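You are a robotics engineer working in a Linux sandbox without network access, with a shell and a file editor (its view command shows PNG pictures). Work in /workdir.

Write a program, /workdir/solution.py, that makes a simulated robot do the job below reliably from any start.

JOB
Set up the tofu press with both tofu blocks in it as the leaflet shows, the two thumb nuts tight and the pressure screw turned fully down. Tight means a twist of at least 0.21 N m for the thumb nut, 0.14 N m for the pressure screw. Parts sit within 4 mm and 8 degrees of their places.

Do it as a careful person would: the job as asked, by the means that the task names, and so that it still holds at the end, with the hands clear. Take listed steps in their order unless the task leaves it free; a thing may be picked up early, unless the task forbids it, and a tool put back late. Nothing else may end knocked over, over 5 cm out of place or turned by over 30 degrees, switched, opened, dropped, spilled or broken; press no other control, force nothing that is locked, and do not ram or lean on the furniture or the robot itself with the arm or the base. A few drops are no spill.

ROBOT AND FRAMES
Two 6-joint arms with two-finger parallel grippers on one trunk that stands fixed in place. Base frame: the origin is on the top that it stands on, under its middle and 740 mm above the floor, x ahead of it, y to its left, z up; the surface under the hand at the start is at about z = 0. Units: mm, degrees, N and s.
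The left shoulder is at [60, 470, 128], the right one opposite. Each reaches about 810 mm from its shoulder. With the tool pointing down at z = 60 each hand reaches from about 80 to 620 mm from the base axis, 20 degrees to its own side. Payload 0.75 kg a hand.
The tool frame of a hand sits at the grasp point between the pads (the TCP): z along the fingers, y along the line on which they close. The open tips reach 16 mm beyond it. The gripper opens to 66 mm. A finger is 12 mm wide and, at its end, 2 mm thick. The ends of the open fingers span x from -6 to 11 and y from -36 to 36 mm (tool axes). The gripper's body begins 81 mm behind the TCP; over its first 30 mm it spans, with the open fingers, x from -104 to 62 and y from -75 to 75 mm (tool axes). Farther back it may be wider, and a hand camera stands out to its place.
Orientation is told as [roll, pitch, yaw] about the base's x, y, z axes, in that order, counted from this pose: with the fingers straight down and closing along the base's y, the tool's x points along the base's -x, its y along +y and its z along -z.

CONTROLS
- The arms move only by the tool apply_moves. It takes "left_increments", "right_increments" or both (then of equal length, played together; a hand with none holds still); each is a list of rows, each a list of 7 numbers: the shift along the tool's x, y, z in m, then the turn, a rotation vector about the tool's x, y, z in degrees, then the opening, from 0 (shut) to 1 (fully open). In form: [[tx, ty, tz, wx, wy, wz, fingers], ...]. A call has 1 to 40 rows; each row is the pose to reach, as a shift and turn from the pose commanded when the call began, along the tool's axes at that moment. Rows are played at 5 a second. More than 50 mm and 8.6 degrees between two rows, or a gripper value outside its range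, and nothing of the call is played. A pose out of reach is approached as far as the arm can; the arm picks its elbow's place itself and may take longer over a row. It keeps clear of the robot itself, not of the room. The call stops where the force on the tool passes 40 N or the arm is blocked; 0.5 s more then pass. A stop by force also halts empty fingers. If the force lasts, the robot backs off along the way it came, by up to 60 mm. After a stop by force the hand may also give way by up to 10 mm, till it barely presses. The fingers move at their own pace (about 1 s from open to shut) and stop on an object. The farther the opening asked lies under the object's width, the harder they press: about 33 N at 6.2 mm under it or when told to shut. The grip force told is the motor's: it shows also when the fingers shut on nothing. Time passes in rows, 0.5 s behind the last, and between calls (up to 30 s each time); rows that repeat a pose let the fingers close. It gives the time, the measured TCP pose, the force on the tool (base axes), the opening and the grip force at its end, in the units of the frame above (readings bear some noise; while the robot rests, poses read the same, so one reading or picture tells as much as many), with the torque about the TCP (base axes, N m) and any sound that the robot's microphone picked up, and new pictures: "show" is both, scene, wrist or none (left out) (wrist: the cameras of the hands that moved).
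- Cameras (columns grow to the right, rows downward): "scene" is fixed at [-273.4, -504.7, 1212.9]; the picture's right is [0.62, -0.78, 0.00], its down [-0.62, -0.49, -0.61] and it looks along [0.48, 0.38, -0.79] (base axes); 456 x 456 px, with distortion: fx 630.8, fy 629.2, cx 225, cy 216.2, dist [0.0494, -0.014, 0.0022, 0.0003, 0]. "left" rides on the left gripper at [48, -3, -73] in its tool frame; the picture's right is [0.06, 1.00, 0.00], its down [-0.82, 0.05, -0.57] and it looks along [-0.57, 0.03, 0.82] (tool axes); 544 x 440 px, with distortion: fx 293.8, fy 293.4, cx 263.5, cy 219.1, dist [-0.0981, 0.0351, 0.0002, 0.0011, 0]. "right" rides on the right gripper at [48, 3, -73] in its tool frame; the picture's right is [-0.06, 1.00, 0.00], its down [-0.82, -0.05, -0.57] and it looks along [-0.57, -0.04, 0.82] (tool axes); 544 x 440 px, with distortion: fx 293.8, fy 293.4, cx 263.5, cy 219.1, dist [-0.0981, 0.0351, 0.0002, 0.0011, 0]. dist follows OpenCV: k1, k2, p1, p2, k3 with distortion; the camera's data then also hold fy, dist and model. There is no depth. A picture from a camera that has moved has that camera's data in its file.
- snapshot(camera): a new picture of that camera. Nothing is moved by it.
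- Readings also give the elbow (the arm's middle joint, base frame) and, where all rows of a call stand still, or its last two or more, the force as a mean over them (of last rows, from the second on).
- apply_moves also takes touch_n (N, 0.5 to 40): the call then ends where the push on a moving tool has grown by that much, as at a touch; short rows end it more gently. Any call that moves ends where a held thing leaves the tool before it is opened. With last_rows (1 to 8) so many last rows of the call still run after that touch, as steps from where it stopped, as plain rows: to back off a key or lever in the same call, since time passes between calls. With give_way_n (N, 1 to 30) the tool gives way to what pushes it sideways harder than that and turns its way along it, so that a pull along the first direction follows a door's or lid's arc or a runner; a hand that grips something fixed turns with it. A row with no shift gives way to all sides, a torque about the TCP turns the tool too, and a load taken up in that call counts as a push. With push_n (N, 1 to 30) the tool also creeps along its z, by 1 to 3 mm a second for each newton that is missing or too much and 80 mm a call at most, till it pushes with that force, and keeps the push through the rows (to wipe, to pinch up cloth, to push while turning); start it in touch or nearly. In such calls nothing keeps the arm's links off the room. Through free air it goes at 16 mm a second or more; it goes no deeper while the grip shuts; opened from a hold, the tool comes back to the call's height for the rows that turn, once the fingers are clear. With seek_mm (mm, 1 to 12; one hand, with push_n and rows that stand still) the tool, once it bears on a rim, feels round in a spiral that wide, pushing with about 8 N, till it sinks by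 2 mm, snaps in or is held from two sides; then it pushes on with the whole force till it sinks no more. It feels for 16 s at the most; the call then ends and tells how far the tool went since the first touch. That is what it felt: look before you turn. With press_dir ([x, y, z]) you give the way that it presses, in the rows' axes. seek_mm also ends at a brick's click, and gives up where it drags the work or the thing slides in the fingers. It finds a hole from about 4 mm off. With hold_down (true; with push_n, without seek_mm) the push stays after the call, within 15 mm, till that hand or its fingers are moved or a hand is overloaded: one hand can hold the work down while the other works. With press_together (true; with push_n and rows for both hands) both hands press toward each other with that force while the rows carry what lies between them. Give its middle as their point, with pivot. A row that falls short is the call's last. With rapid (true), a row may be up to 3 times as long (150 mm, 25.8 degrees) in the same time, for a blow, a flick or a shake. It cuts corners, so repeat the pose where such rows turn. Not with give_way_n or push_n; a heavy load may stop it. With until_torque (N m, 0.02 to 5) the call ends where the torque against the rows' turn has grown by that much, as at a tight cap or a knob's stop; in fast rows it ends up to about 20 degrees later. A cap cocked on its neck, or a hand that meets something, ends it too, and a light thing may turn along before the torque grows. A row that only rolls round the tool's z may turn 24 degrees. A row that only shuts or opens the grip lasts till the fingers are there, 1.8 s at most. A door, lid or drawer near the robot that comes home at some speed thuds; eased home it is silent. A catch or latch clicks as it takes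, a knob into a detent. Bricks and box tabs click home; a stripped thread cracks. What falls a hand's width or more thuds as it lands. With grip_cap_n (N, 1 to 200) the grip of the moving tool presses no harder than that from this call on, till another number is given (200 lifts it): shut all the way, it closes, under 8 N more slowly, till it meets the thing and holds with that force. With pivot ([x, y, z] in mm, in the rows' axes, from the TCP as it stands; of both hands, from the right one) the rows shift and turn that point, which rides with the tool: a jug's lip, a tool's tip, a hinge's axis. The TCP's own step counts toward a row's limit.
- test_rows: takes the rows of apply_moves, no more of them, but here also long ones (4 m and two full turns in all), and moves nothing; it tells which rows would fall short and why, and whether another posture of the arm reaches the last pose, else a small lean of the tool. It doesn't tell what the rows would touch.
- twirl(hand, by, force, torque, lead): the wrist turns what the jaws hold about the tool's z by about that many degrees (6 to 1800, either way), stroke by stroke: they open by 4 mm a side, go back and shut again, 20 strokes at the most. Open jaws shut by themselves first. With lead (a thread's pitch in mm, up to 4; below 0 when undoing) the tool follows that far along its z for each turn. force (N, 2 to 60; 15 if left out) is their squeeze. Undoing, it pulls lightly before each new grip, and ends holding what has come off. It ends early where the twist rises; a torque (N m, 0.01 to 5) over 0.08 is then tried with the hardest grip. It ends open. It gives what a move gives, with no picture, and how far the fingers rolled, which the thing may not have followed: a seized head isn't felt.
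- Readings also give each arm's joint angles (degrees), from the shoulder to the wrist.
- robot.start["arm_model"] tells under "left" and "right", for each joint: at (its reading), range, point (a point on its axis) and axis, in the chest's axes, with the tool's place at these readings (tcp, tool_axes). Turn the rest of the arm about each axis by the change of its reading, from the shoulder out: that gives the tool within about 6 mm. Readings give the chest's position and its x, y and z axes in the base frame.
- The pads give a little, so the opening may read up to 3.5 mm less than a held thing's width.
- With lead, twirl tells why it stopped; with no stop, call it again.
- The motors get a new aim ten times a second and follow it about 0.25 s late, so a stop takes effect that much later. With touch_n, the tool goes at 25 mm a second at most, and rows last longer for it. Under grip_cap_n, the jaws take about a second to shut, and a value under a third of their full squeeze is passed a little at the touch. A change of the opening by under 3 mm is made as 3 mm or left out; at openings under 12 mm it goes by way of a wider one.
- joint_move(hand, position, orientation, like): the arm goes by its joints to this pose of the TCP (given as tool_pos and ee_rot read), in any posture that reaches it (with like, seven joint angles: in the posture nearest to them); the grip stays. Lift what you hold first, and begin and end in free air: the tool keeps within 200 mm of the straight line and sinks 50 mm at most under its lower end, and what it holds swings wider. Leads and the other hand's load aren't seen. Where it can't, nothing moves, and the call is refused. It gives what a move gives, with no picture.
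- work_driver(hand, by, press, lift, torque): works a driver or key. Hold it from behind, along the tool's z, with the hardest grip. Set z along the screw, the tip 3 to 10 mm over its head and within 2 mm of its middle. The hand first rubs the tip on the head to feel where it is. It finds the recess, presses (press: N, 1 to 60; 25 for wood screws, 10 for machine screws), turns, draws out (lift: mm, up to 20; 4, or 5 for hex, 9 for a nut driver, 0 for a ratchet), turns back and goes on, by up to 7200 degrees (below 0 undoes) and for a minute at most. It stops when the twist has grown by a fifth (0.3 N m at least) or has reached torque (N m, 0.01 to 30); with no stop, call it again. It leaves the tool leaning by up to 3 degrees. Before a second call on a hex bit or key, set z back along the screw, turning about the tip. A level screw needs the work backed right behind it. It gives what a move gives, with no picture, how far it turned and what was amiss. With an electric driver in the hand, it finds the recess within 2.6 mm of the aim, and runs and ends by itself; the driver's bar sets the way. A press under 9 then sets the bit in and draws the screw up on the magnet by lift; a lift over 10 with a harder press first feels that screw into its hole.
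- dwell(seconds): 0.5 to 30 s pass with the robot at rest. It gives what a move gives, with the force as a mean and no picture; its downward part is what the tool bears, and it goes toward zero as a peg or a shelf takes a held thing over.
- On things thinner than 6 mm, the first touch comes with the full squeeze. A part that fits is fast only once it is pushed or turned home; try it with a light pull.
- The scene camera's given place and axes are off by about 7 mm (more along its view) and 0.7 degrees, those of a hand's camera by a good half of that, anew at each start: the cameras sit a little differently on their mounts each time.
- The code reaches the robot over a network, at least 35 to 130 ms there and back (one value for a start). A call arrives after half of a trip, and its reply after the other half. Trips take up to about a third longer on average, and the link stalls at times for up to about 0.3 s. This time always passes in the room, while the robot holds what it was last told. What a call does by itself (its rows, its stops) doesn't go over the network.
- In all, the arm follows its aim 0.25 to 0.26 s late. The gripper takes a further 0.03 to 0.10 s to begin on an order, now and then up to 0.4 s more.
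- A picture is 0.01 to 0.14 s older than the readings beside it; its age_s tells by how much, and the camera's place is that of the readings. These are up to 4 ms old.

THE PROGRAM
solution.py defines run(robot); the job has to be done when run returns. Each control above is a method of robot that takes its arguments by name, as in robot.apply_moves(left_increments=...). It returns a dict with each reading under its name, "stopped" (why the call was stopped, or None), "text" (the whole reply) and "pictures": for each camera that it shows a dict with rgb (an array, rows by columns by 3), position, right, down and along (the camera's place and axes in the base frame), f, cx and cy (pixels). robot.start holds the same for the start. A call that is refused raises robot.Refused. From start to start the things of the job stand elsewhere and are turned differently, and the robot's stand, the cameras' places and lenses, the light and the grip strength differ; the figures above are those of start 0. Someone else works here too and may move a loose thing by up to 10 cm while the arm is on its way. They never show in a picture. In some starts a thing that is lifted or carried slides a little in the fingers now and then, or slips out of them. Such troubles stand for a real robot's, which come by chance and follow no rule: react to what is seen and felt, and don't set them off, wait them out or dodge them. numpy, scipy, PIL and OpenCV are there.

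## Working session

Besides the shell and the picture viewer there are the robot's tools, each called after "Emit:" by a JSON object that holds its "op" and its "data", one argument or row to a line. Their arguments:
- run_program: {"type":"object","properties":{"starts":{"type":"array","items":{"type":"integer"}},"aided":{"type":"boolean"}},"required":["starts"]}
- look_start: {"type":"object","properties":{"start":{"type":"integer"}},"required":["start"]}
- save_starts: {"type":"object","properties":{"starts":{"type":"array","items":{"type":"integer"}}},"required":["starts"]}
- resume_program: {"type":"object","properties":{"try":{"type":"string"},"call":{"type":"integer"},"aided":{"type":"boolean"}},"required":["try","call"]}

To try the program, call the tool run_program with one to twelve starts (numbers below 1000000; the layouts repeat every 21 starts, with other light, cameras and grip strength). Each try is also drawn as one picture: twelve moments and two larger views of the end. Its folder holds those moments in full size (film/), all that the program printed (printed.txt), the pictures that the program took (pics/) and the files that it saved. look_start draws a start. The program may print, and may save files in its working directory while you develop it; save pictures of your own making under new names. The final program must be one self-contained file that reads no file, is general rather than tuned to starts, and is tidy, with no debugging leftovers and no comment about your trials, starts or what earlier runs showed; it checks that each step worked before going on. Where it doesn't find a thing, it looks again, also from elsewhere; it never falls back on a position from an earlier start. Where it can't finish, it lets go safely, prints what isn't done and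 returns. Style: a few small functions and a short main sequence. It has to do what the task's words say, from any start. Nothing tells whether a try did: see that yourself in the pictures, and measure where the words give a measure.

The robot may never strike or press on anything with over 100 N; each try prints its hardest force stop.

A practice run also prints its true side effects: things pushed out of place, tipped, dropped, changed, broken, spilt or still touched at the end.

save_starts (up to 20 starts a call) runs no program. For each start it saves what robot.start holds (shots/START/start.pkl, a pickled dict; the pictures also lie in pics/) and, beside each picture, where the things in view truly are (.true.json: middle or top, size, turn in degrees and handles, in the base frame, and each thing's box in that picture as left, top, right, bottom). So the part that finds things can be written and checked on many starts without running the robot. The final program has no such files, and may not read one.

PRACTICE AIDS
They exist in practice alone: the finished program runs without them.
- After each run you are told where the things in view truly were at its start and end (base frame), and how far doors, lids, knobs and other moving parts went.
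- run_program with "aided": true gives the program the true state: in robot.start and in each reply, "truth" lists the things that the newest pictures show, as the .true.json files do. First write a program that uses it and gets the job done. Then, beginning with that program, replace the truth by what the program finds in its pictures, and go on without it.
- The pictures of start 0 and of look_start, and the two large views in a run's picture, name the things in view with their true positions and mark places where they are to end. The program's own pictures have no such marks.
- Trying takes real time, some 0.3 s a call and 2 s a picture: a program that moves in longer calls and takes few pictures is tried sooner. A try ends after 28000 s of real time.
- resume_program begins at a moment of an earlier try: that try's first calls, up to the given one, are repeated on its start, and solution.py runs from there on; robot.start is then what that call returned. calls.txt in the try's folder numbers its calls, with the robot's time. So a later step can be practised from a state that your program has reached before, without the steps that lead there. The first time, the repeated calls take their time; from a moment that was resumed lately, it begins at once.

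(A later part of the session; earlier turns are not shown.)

View /workdir/dev/m1.png

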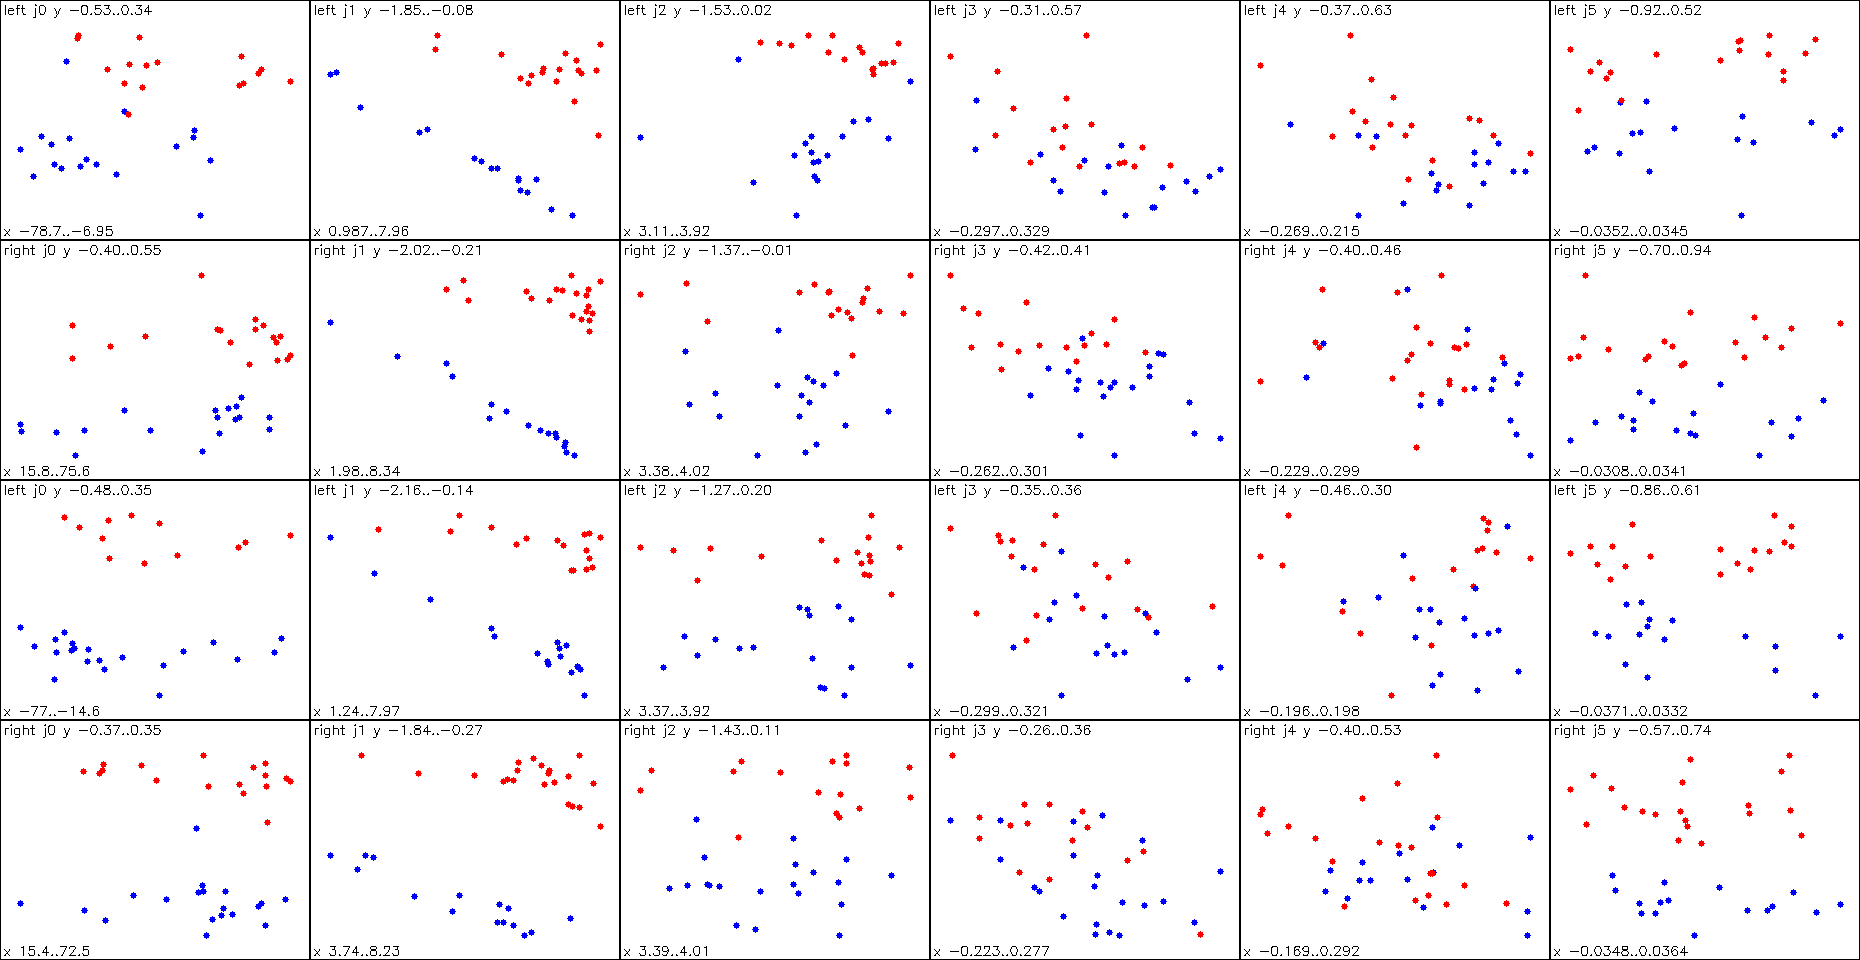

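```bash
cd /workdir; ls; ls dev runs; wc -l dev/*.py; cat dev/probe_lib.py; cat dev/p5.py
```

```text
dev
pics
runs
shots
solution.py
start0
dev:
cal1.pkl
cal1.py
cal2.py
cal2_1.0.pkl
cal2_2.2.pkl
cal3.py
cal4.py
cal5.pkl
cal5.py
cal6.py
core0.py
fing0.py
fing1.py
fk0.py
fric.py
geo.py
geo2.pkl
geo2.py
m1.png
m2.png
m3.png
mont.py
p1.py
p2.py
p3.py
p4.py
p5.py
probe_lib.py
sheet.py
sheet0.png
sheet12.png
sheet18.png
sheet6.png

runs:
002_start1
003_start0
004_start0
005_start0
005_start2
006_start0
006_start2
   21 dev/cal1.py
   12 dev/cal2.py
   10 dev/cal3.py
   19 dev/cal4.py
   19 dev/cal5.py
   17 dev/cal6.py
  194 dev/core0.py
   18 dev/fing0.py
   42 dev/fing1.py
   32 dev/fk0.py
   14 dev/fric.py
   33 dev/geo.py
   26 dev/geo2.py
   15 dev/mont.py
   26 dev/p1.py
   30 dev/p2.py
   35 dev/p3.py
   10 dev/p4.py
   12 dev/p5.py
   46 dev/probe_lib.py
   15 dev/sheet.py
  646 total
import numpy as np, pickle, time
from scipy.spatial.transform import Rotation as Rot
R0=np.diag([-1.,1,-1])
def rpy(r,p,y): return Rot.from_euler('xyz',[r,p,y],degrees=True).as_matrix()@R0
def to_rpy(R): return Rot.from_matrix(R@R0).as_euler('xyz',degrees=True)
LOG=[]; VERB=1
class Bot:
    def __init__(s,robot):
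        s.r=robot; s.last=dict(robot.start); s.grip={'left':1.,'right':1.}
        s.cmd={h:s.pose(h) for h in s.grip}
        LOG.append(('start',robot.start,None,None))
    def note(s,tag,rep):
        s.last={**s.last,**rep}; LOG.append((tag,rep,dict(s.cmd),{k:v for k,v in s.last.items() if k not in('pictures','text','truth','arm_model')})); return rep
    def pose(s,h): return np.array(s.last[h+'_tool_pos'],float), rpy(*s.last[h+'_ee_rot'])
    def show(s,h,rep,tag=''):
        p1,R1=s.pose(h); p,R=s.cmd[h]
        extra=[l for l in rep['text'].split('\n') if not l.startswith(('t:','left_','right_','chest','left joints','right joints'))]
        if VERB: print(tag,h,np.round(p,1),'err',np.round(p1-p,1),np.round(Rot.from_matrix(R1@R.T).as_rotvec(degrees=True),1),rep[h+'_ft_force'],rep[h+'_opening'],rep[h+'_grasp_force'],*extra)
    def jm(s,h,p,R):
        rep=s.r.joint_move(hand=h,position=[float(v) for v in p],orientation=[float(v) for v in to_rpy(R)])
        s.cmd[h]=(np.array(p,float),R); s.note('jm',rep); s.show(h,rep,'jm')
    def rows(s,h,poses,grip=None,tag='go',quiet=False,**kw):
        p0,Ra=s.cmd[h]
        if grip is not None: s.grip[h]=grip
        rows=[[*(Ra.T@(np.array(p,float)-p0)/1000),*Rot.from_matrix(Ra.T@R).as_rotvec(degrees=True),s.grip[h]] for p,R in poses]
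        rep=s.r.apply_moves(**{h+'_increments':rows},**kw)
        s.cmd[h]=(np.array(poses[-1][0],float),poses[-1][1]); s.note(tag,rep)
        if not quiet: s.show(h,rep,tag)
        return rep
    def go(s,h,p,R,grip=None,step=40,dstep=8,hold=1,**kw):
        p0,Ra=s.cmd[h]
        d=np.array(p,float)-p0; w=Rot.from_matrix(Ra.T@R).as_rotvec(degrees=True)
        n=int(max(1,np.ceil(np.linalg.norm(d)/step),np.ceil(np.linalg.norm(w)/dstep)))
        return s.rows(h,[(p0+d*k/n,Ra@Rot.from_rotvec(w*k/n,degrees=True).as_matrix()) for k in list(range(1,n+1))+[n]*hold],grip,**kw)
    def snap(s,c,tag=''):
        rep=s.r.snapshot(camera=c); s.note('snap '+c+' '+tag,rep); return rep
def dump(): pickle.dump(LOG,open('log.pkl','wb'))
def reach(h,p,R):
    W=np.array(p)-199.75*R[:,2]-[60,470 if h=='left' else -470,128]
    d=np.linalg.norm(W); phi=np.arctan2(W[1],W[0])
    if d>595 or d<200: return False
    r=np.hypot(*W[:2]); L1,L2=305.85,300.
    a=np.arctan2(r,W[2]); up=a-np.arccos((L1*L1+d*d-L2*L2)/(2*L1*d)); fo=a+np.arccos((L2*L2+d*d-L1*L1)/(2*L2*d))
    M=Rot.from_euler('ZY',[phi,fo]).as_matrix().T@R
    q=Rot.from_matrix(M).as_euler('ZYZ',degrees=True)
    return q[1]<122 and abs(q[2])<165 and abs(q[0])<100
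def run(robot):
    b=Bot(robot)
    try:
        D=rpy(0,0,0)
        b.jm('right',[200,-400,300],D)
        for p,r in (([200,110,260],(-10,5,-30)),([240,120,240],(-20,5,-90)),([230,330,300],(0,10,0)),([350,330,300],(0,10,0)),([350,330,160],(0,0,0)),([330,330,160],(0,0,-150))):
            b.jm('left',p,rpy(*r)); b.go('left',p,rpy(*r),quiet=True); b.snap('left')
        b.jm('left',[200,400,300],D)
        for p,r in (([200,-110,260],(10,5,30)),([240,-120,240],(20,5,90)),([180,-270,300],(0,15,0)),([380,-270,300],(0,10,0)),([400,-270,150],(0,0,0)),([330,-270,150],(0,0,150))):
            b.jm('right',p,rpy(*r)); b.go('right',p,rpy(*r),quiet=True); b.snap('right')
    finally:
        dump()
```

```bash
cd /workdir; cat dev/core0.py; cat dev/geo.py; cat dev/mont.py
```

```text
import numpy as np, cv2, pickle
from scipy.spatial.transform import Rotation as Rot
np.set_printoptions(precision=2,suppress=True,linewidth=200)
R0=np.diag([-1.,1,-1])
def frame(p=(0,0,0),R=None):
    T=np.eye(4); T[:3,3]=p
    if R is not None: T[:3,:3]=R
    return T
def rot(v): return Rot.from_rotvec(v,degrees=True).as_matrix()
def twist(v): return frame(v[:3],rot(v[3:]))
def untwist(T): return np.r_[T[:3,3],Rot.from_matrix(T[:3,:3]).as_rotvec(degrees=True)]
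def flat(x,y,z,yaw): return twist([x,y,z,0,0,yaw])
def apply(T,P): return P@T[:3,:3].T+T[:3,3]
inv=np.linalg.inv
def rpy(r,p,y): return Rot.from_euler('xyz',[r,p,y],degrees=True).as_matrix()@R0
def unit(v): return v/np.maximum(np.linalg.norm(v,axis=-1,keepdims=True),1e-9)
def rect(lx,ly,x=0,y=0): return np.array([[-1,-1],[1,-1],[1,1],[-1,1]])*[lx/2,ly/2]+[x,y]
def span(x0,x1,y0,y1): return rect(abs(x1-x0),abs(y1-y0),(x0+x1)/2,(y0+y1)/2)
def ring(d,x=0,y=0,n=20,a0=0):
    a=np.arange(n)*2*np.pi/n+a0
    return np.c_[np.cos(a),np.sin(a)]*d/2+[x,y]
class Shape:
    def __init__(s,prisms,rims=(),step=4.,like=None):
        E=[]; s.solids=[]; up=np.array([0,0,1.])
        for k,(poly,z0,z1) in enumerate(prisms):
            nxt=np.roll(poly,-1,0); N=unit(np.c_[(nxt-poly)[:,1],-(nxt-poly)[:,0],np.zeros(len(poly))])
            s.solids.append(np.r_[np.c_[N,(N[:,:2]*poly).sum(1)],[[0,0,1,z1],[0,0,-1,-z0]]])
            for a,b,n,m in zip(poly,nxt,N,np.roll(N,1,0)):
                E+=[([*a,z1],[*b,z1],n,up,k),([*a,z0],[*b,z0],n,-up,k),([*a,z0],[*a,z1],n,m,k)]
        for poly,z in rims:
            E+=[([*a,z],[*b,z],up,up,-1) for a,b in zip(poly,np.roll(poly,-1,0))]
        A,B,N1,N2,K=[np.array(c) for c in zip(*E)]
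        if like is None:
            cnt=np.maximum(1,np.round(np.linalg.norm(B-A,axis=1)/step)).astype(int)
            i=np.repeat(np.arange(len(A)),cnt); f=np.concatenate([(np.arange(c)+.5)/c for c in cnt])
            P=A[i]+(B-A)[i]*f[:,None]; keep=np.ones(len(P),bool)
            for k,S in enumerate(s.solids):
                keep&=((P@S[:,:3].T-S[:,3]).max(1)>.05)|(K[i]==k)|(K[i]<0)
            s.i,s.f=i[keep],f[keep]
        else: s.i,s.f=like.i,like.f
        i=s.i; s.P=A[i]+(B-A)[i]*s.f[:,None]; s.T=unit(B-A)[i]; s.N1=N1[i]; s.N2=N2[i]
        s.sharp=((s.N1*s.N2).sum(1)<.6)|(K[i]<0); s.K=K[i]
    def hides(s,eye,P):
        out=np.zeros(len(P),bool); D=P-eye
        for S in s.solids:
            den=D@S[:,:3].T; t=(S[:,3]-.15-S[:,:3]@eye)/np.where(abs(den)<1e-9,1e-9,den)
            out|=np.maximum(np.where(den<0,t,0).max(1),0)<np.minimum(np.where(den>=0,t,1).min(1),1)
        return out
    def facing(s,eye):
        a=((eye-s.P)*s.N1).sum(1)>0; b=((eye-s.P)*s.N2).sum(1)>0
        return (a!=b)|(a&b&s.sharp)
class View:
    def __init__(s,pic,lin=1.0):
        s.rgb=pic['rgb']; s.img=(s.rgb.astype(np.float32)/255)**lin
        s.f=np.array([pic['f'],pic.get('fy',pic['f'])]); s.c=np.array([pic['cx'],pic['cy']]); s.dist=np.array(pic['dist'])
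        s.T=frame(pic['position'],Rot.from_matrix(np.c_[pic['right'],pic['down'],pic['along']]).as_matrix())
        s.free=np.ones(s.rgb.shape[:2],np.uint8)
    def px(s,C):
        z=np.maximum(C[...,2],1e-3); x=C[...,0]/z; y=C[...,1]/z; r=np.minimum(x*x+y*y,4); k1,k2,p1,p2,k3=s.dist
        g=1+r*(k1+r*(k2+r*k3))
        return np.stack([x*g+2*p1*x*y+p2*(r+2*x*x),y*g+p1*(r+2*y*y)+2*p2*x*y],-1)*s.f+s.c
    def inside(s,uv,m=3):
        h,w=s.free.shape; ok=(uv[:,0]>m)&(uv[:,0]<w-1-m)&(uv[:,1]>m)&(uv[:,1]<h-1-m)
        ok[ok]=s.free[uv[ok,1].round().astype(int),uv[ok,0].round().astype(int)]>0
        return ok
    def edges(s,uv,n,reach,sig):
        t=np.arange(-reach-1,reach+1.01,.5); prof=0
        for k in(-1,0,1):
            g=(uv[:,None]+t[None,:,None]*n[:,None]+k*(n[:,::-1]*[1,-1])[:,None]).astype(np.float32)
            prof=prof+cv2.remap(s.img,g,None,cv2.INTER_CUBIC,borderMode=cv2.BORDER_REPLICATE)/3
        G=np.linalg.norm(prof[:,2:]-prof[:,:-2],axis=2); t=t[2:-2]
        a,b,c=G[:,:-2],G[:,1:-1],G[:,2:]
        sc=np.where((b>=a)&(b>c),np.sqrt(b)*np.exp(-.5*(t/sig)**2),0)
        j=sc.argmax(1); r=np.arange(len(j)); a,b,c=a[r,j],b[r,j],c[r,j]
        return t[j]+.25*np.clip((a-c)/np.minimum(a-2*b+c,-1e-9),-1,1), np.where(sc[r,j]>0,b,0)
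def visible(v,cam,things,k):
    sh,T=things[k]; eye=apply(inv(T),cam[:3,3]); idx=np.flatnonzero(sh.facing(eye))
    W=apply(T,sh.P[idx]); C=apply(inv(cam),W); ok=v.inside(v.px(C))&(C[:,2]>20)
    for s2,T2 in things:
        Ti=inv(T2); ok[ok]&=~s2.hides(apply(Ti,cam[:3,3]),apply(Ti,W[ok]))
    return idx[ok]
def project(v,cam,sh,T,idx):
    M=inv(cam)@T; uv=v.px(apply(M,sh.P[idx])); t=unit(v.px(apply(M,sh.P[idx]+.1*sh.T[idx]))-uv)
    return uv,t[:,::-1]*[1,-1]
def draw(v,cam,things,z=2,img=None):
    im=cv2.resize(v.rgb[:,:,::-1],None,fx=z,fy=z,interpolation=cv2.INTER_CUBIC)
    for k,(sh,T) in enumerate(things):
        uv,n=project(v,cam,sh,T,visible(v,cam,things,k))
        for p in uv: cv2.circle(im,tuple(np.round(((p+.5)*z-.5)*16).astype(int)),14,(255,0,255),-1,cv2.LINE_AA,4)
    return im
def tile(ims,cols,out):
    H=max(i.shape[0] for i in ims); W=max(i.shape[1] for i in ims)
    ims=[cv2.copyMakeBorder(i,0,H-i.shape[0],0,W-i.shape[1],0) for i in ims]
    while len(ims)%cols: ims.append(ims[0]*0)
    cv2.imwrite(out,np.vstack([np.hstack(ims[i:i+cols]) for i in range(0,len(ims),cols)]))
MOUNT={'left':twist([47.7,-2.8,-73.1,-28.1,-26.42,83.65]),'right':twist([47.7,2.8,-73.1,-26.88,-28.52,90.2])}
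FINGER=np.array([[13.8,16,-15.4],[7.4,1.9,16.6],[7.4,0,16.6],[-2.4,-.1,16.6],[-17.8,4.2,-25.4]])
def finger_edges(op):
    segs=[(1,0,np.linspace(.08,1,10)),(2,3,np.linspace(.2,.8,5)),(3,4,np.linspace(.06,1,12))]
    P=np.concatenate([FINGER[a]+(FINGER[b]-FINGER[a])*f[:,None] for a,b,f in segs])+[0,op/2,0]
    T=np.concatenate([np.tile(unit(FINGER[b]-FINGER[a]),(len(f),1)) for a,b,f in segs])
    return np.r_[P,P*[1,-1,1]],np.r_[T,T*[1,-1,1]]
def fit_mount(v,h,op):
    P,T=finger_edges(op); gray=cv2.GaussianBlur(v.img.mean(2),(0,0),1.5)
    def proj(x):
        M=inv(twist(np.r_[x[:3],0,0,0])@MOUNT[h]@twist(np.r_[0,0,0,x[3:]])); uv=v.px(apply(M,P)); t=unit(v.px(apply(M,P+.1*T))-uv); return uv,t[:,::-1]*[1,-1]
    g=np.stack(np.meshgrid(*[np.arange(-10,10.1,1.)]*3),-1).reshape(-1,3)
    uv0,n=proj(np.zeros(6)); uv=v.px(apply(inv(MOUNT[h]),P-g[:,None]))
    sg=np.tile(np.r_[-np.ones(10),np.ones(17)],2)*np.repeat([1,-1],27)
    s=lambda k: cv2.remap(np.log(gray+.05),(uv+k*n*sg[:,None]).astype(np.float32),None,cv2.INTER_LINEAR,borderMode=cv2.BORDER_REPLICATE)
    sc=np.clip(s(2.5)-s(-2.5),-1,1).sum(1); sc=abs(sc); x=np.r_[g[sc.argmax()],0,0,0]
    for reach in (6,3,2):
        uv,n=proj(x); d,st=v.edges(uv,n,reach,reach); w=v.inside(uv)*(st>.02)/(1+(d/(reach/3))**2)/.3**2
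        J=np.stack([((proj(x+e*.01)[0]-uv)*n).sum(1)/.01 for e in np.eye(6)],1); pr=1/np.array([4]*3+[.25]*3)**2
        x=x+np.linalg.solve(J.T@(J*w[:,None])+np.diag(pr),J.T@(w*d)-pr*x)
    return twist(np.r_[x[:3],0,0,0])@MOUNT[h]@twist(np.r_[0,0,0,x[3:]]),x
def mask_fingers(v,mount,op):
    F=np.r_[[FINGER[0]+[0,45,0]],FINGER,[FINGER[4]+.6*(FINGER[4]-FINGER[3])]]+[0,op/2,0]
    F=np.concatenate([np.linspace(a,b,6) for a,b in zip(F,F[1:])]); m=np.zeros_like(v.free)
    for sgn in(1,-1):
        uv=v.px(apply(inv(mount),F*[1,sgn,1])); uv=np.r_[uv,[[uv[-1,0],2000],[uv[0,0],2000]]]
        cv2.fillPoly(m,[uv.round().astype(np.int32)],1)
    v.free=1-cv2.dilate(m,np.ones((7,7),np.uint8))
def gn_cam(v,cam,things,reaches,outline=0):
    for it,reach in enumerate(reaches):
        Js=[];ds=[];ws=[]
        for k,(sh,T) in enumerate(things):
            idx=visible(v,cam,things,k)
            if it<outline: idx=idx[sh.K[idx]==0]
            if not len(idx): continue
            uv,n=project(v,cam,sh,T,idx); d,st=v.edges(uv,n,reach,reach*.7)
            Js.append(np.stack([((project(v,cam@twist(e*.01),sh,T,idx)[0]-uv)*n).sum(1)/.01 for e in np.eye(6)],1)); ds.append(d); ws.append(np.minimum(st/.08,1)**2)
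        if not Js: return cam,None,0
        J,d,w0=np.concatenate(Js),np.concatenate(ds),np.concatenate(ws); x=np.zeros(6)
        for i in range(8):
            w=w0/(1+((d-J@x)/max(.4,reach/8 if i>2 else reach/2))**2); H=J.T@(J*w[:,None])
            x=np.linalg.solve(H+np.diag(1/np.array([10]*3+[3]*3)**2)*max(1,reach**2),J.T@(w*d))
        cam=cam@twist(x)
    return cam,H,np.mean((abs(d-J@x)<.7)&(w0>.1))
def base_shape(g,like=None):
    L,W,t,px,pd,sh,sd,top,ry,rl,rw,rh,rx,sl=g
    pr=[(rect(L,W),0,t)]
    for s in(1,-1): pr+=[(ring(pd,s*px),t,sh),(ring(sd,s*px,n=14),sh,top),(rect(rl,rw,0,s*ry),t,t+rh),(rect(rw,sl,s*rx,0),t,t+rh)]
    return Shape(pr,like=like)
def bundle(obs,build,g,sig,reaches,campri=(10,3)):
    """obs: dict(v,cam,key); build(g,key,like)->things"""
    g0=g.copy()
    for reach in reaches:
        Hs=np.diag(1/sig**2); bs=-(g-g0)/sig**2; keep=[]; al=[]; cache={}
        for o in obs:
            if o['key'] not in cache:
                th=build(g,o['key'],None); cache[o['key']]=th,[build(g+e*.02,o['key'],th) for e in np.eye(len(g))]
            th,pert=cache[o['key']]; v,cam=o['v'],o['cam']; Jc=[];Jg=[];D=[];W=[]
            for k,(sh,T) in enumerate(th):
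                idx=visible(v,cam,th,k)
                if not len(idx): continue
                uv,n=project(v,cam,sh,T,idx); d,st=v.edges(uv,n,reach,reach*.7); Ci=inv(cam)
                Jc.append(np.stack([((project(v,cam@twist(e*.01),sh,T,idx)[0]-uv)*n).sum(1)/.01 for e in np.eye(6)],1))
                Jg.append(np.stack([((v.px(apply(Ci@p[k][1],p[k][0].P[idx]))-uv)*n).sum(1)/.02 for p in pert],1))
                D.append(d); W.append(np.minimum(st/.08,1)**2/(1+(d/max(.35,reach/4))**2)/.5**2)
            Jc,Jg,D,W=map(np.concatenate,(Jc,Jg,D,W)); al.append(D[W>.2])
            A=inv(Jc.T@(Jc*W[:,None])+np.diag(1/np.repeat(campri,3)**2.)); B=Jc.T@(Jg*W[:,None]); bc=Jc.T@(W*D)
            Hs=Hs+Jg.T@(Jg*W[:,None])-B.T@A@B; bs=bs+Jg.T@(W*D)-B.T@A@bc; keep.append((A,B,bc)); o['H']=inv(A); o['med']=np.median(abs(al[-1])) if len(al[-1]) else 9
        dg=np.linalg.solve(Hs,bs); g=g+dg
        for o,(A,B,bc) in zip(obs,keep): o['cam']=o['cam']@twist(A@(bc-B@dg))
        print(reach,'med %.3f'%np.median(abs(np.concatenate(al))))
    return g
SH={'left':np.array([60.,470,128]),'right':np.array([60.,-470,128])}
LINKS=np.array([[0,0,0],[0,0,0],[59.55,0,300],[0,0,200],[0,0,100],[0,0,104.7]]); AXES=np.eye(3)[[2,1,1,2,1,2]]
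def chain(h,q):
    T=frame(SH[h]); out=[]
    for l,a,x in zip(LINKS,AXES,q): T=T@frame(l,rot(a*x)); out.append(T)
    return out+[T@frame([0,0,95.05])]
def ik(h,T):
    W=T[:3,3]-199.75*T[:3,2]-SH[h]; d=np.linalg.norm(W); L1,L2=np.hypot(59.55,300),300.
    phi=np.arctan2(W[1],W[0]); a=np.arctan2(np.hypot(*W[:2]),W[2])
    up=a-np.arccos(np.clip((L1*L1+d*d-L2*L2)/(2*L1*d),-1,1)); fo=a+np.arccos(np.clip((L2*L2+d*d-L1*L1)/(2*L2*d),-1,1))
    w=Rot.from_matrix(Rot.from_euler('ZY',[phi,fo]).as_matrix().T@T[:3,:3]).as_euler('ZYZ')
    q2=up-np.arctan2(59.55,300)
    return np.degrees([phi,q2,fo-q2,*w])
MASS=[(1,[10,0,200],.8),(2,[0,0,130],.32),(3,[0,0,60],.41),(4,[0,0,40],.12),(5,[-22,0,10],.65)]
def grav(h,q):
    C=chain(h,q); tau=np.zeros(6)
    for k,c,m in MASS:
        p=apply(C[k],np.array(c,float))
        for j in range(k+1): tau[j]+=np.cross(p-C[j][:3,3],[0,0,-9.81e-3*m])@(C[j][:3,:3]@AXES[j])
    return tau
def plot(x,y,c=None,title='',w=310,h=240,line=False):
    im=np.full((h,w,3),255,np.uint8); x=np.asarray(x,float); y=np.asarray(y,float)
    X=20+(x-x.min())/max(np.ptp(x),1e-9)*(w-40); Y=h-25-(y-y.min())/max(np.ptp(y),1e-9)*(h-60)
    for i in range(len(x)): cv2.circle(im,(int(X[i]),int(Y[i])),3,(0,0,255) if c is not None and c[i]>0 else (255,0,0),-1)
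    if line: cv2.polylines(im,[np.c_[X,Y].astype(np.int32)],False,(0,0,0))
    cv2.putText(im,f'{title} y {y.min():.2f}..{y.max():.2f}',(3,14),0,.45,(0,0,0)); cv2.putText(im,f'x {x.min():.3g}..{x.max():.3g}',(3,h-5),0,.45,(0,0,0)); cv2.rectangle(im,(0,0),(w-1,h-1),(0,0,0))
    return im
import sys; sys.path.insert(0,'dev')
from core0 import *
def walls(L,W,t,z0,z1): return [(span(s*(L/2-t),s*L/2,-W/2,W/2),z0,z1) for s in(1,-1)]+[(span(t-L/2,L/2-t,s*(W/2-t),s*W/2),z0,z1) for s in(1,-1)]
def pan(g,like): L,W,H,t,f=g; return Shape(walls(L,W,t,0,H)+[(rect(L-2*t,W-2*t),0,f)],like=like)
def mold(g,like):
    L,W,H,t,f,a,b,sz=g; pr=[(rect(L-2*t,W-2*t),0,f)]+walls(L,W,t,0,sz)+walls(L,W,t,sz,H)[:2]
    for s in(1,-1): pr+=[(span(x0,x1,s*(W/2-t),s*W/2),sz,H) for x0,x1 in((-a,a),(b,L/2-t),(-b,t-L/2))]
    return Shape(pr,like=like)
def tofu(g,like): return Shape([(rect(g[0],g[1]),0,g[2])],like=like)
def plate(g,like): L,W,t,d,H=g; return Shape([(rect(L,W),0,t),(ring(d),t,H)],like=like)
def bar(g,like): L,W,H,x,d,D,e=g; return Shape([(rect(L,W),0,H)],[(ring(d,x),H),(ring(d,-x),H),(ring(D),H),(ring(e),H)],like=like)
def disc(g,like): return Shape([(ring(g[0]),0,g[1])],[(ring(g[2]),g[1])],like=like)
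def screw(g,like): D,H,cd,ch,d,L=g; return Shape([(ring(D,n=6,a0=A0),-H,0),(ring(cd),-H-ch,-H),(ring(d),-L,-H-ch)],step=2.5,like=like)
A0=0
S={'drip pan':(pan,[127,83,20,1.5,1.5]),'tofu mold':(mold,[114,70,62,5,6,13,37,22]),'tofu block':(tofu,[49,55,40]),'pressing plate':(plate,[102,58,8,26,30]),
   'cross bar':(bar,[216,32,16,92,9.5,20,12]),'nylon washer':(disc,[24,4,9]),'thumb nut':(disc,[30,16,8])}
if __name__=='__main__':
  ims=[]
  for h,names in(('left',list(S)[:3]),('right',list(S)[3:])):
    obs=[o for o in pickle.load(open('dev/cal5.pkl','rb')) if o['h']==h and o['n']>24 and o['n']<35]
    for o in obs: o['v']=View(o['pic'],2.2); mask_fingers(o['v'],o['mount'],66); o['key']=o['run']
    g=[];sig=[];gi={};inst={}
    for n in names: gi[n]=slice(len(g),len(g)+len(S[n][1])); g+=S[n][1]; sig+=[2]*len(S[n][1])
    for run in('005_start0','005_start2'):
        inst[run]=[]
        for t in [o for o in obs if o['run']==run][0]['truth']:
            if t['name'] in names: inst[run].append((t['name'],len(g))); g+=[*t['centre'][:2],t['foot_top_z'][0],t['yaw']]; sig+=[1,1,.2,.5]
    def build(g,key,like): return [(S[n][0](g[gi[n]],like and like[k][0]),flat(*g[i:i+4])) for k,(n,i) in enumerate(inst[key])]
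    g0=np.array(g,float); g=bundle(obs,build,g0,np.array(sig,float),(4,3,3,2,2,2),campri=(.4,.1))
    for n in names: print(n,g[gi[n]])
    for n,i in inst['005_start0']: print(n,(g-g0)[i:i+4])
    for o in [obs[i] for i in((1,8) if h=='left' else (1,7))]: ims.append(draw(o['v'],o['cam'],build(g,o['key'],None),2.2)[:660,120:1070])
  tile(ims,2,'dev/m1.png')
import sys,cv2,numpy as np
def mont(files,out,cols=3,scale=1.0,rot=False):
    ims=[]
    for f in files:
        im=cv2.imread(f)
        if rot: im=im[::-1,::-1].copy()
        im=cv2.resize(im,None,fx=scale,fy=scale,interpolation=cv2.INTER_CUBIC)
        cv2.putText(im,f.split('/')[-1][:-4],(5,20),0,.6,(0,0,255),2)
        ims.append(im)
    H=max(i.shape[0] for i in ims); W=max(i.shape[1] for i in ims)
    ims=[cv2.copyMakeBorder(i,0,H-i.shape[0],0,W-i.shape[1],0) for i in ims]
    while len(ims)%cols: ims.append(np.zeros_like(ims[0]))
    cv2.imwrite(out,np.vstack([np.hstack(ims[i:i+cols]) for i in range(0,len(ims),cols)]))
if __name__=='__main__':
    mont(sys.argv[5:],sys.argv[1],int(sys.argv[2]),float(sys.argv[3]),sys.argv[4]=='r')
```

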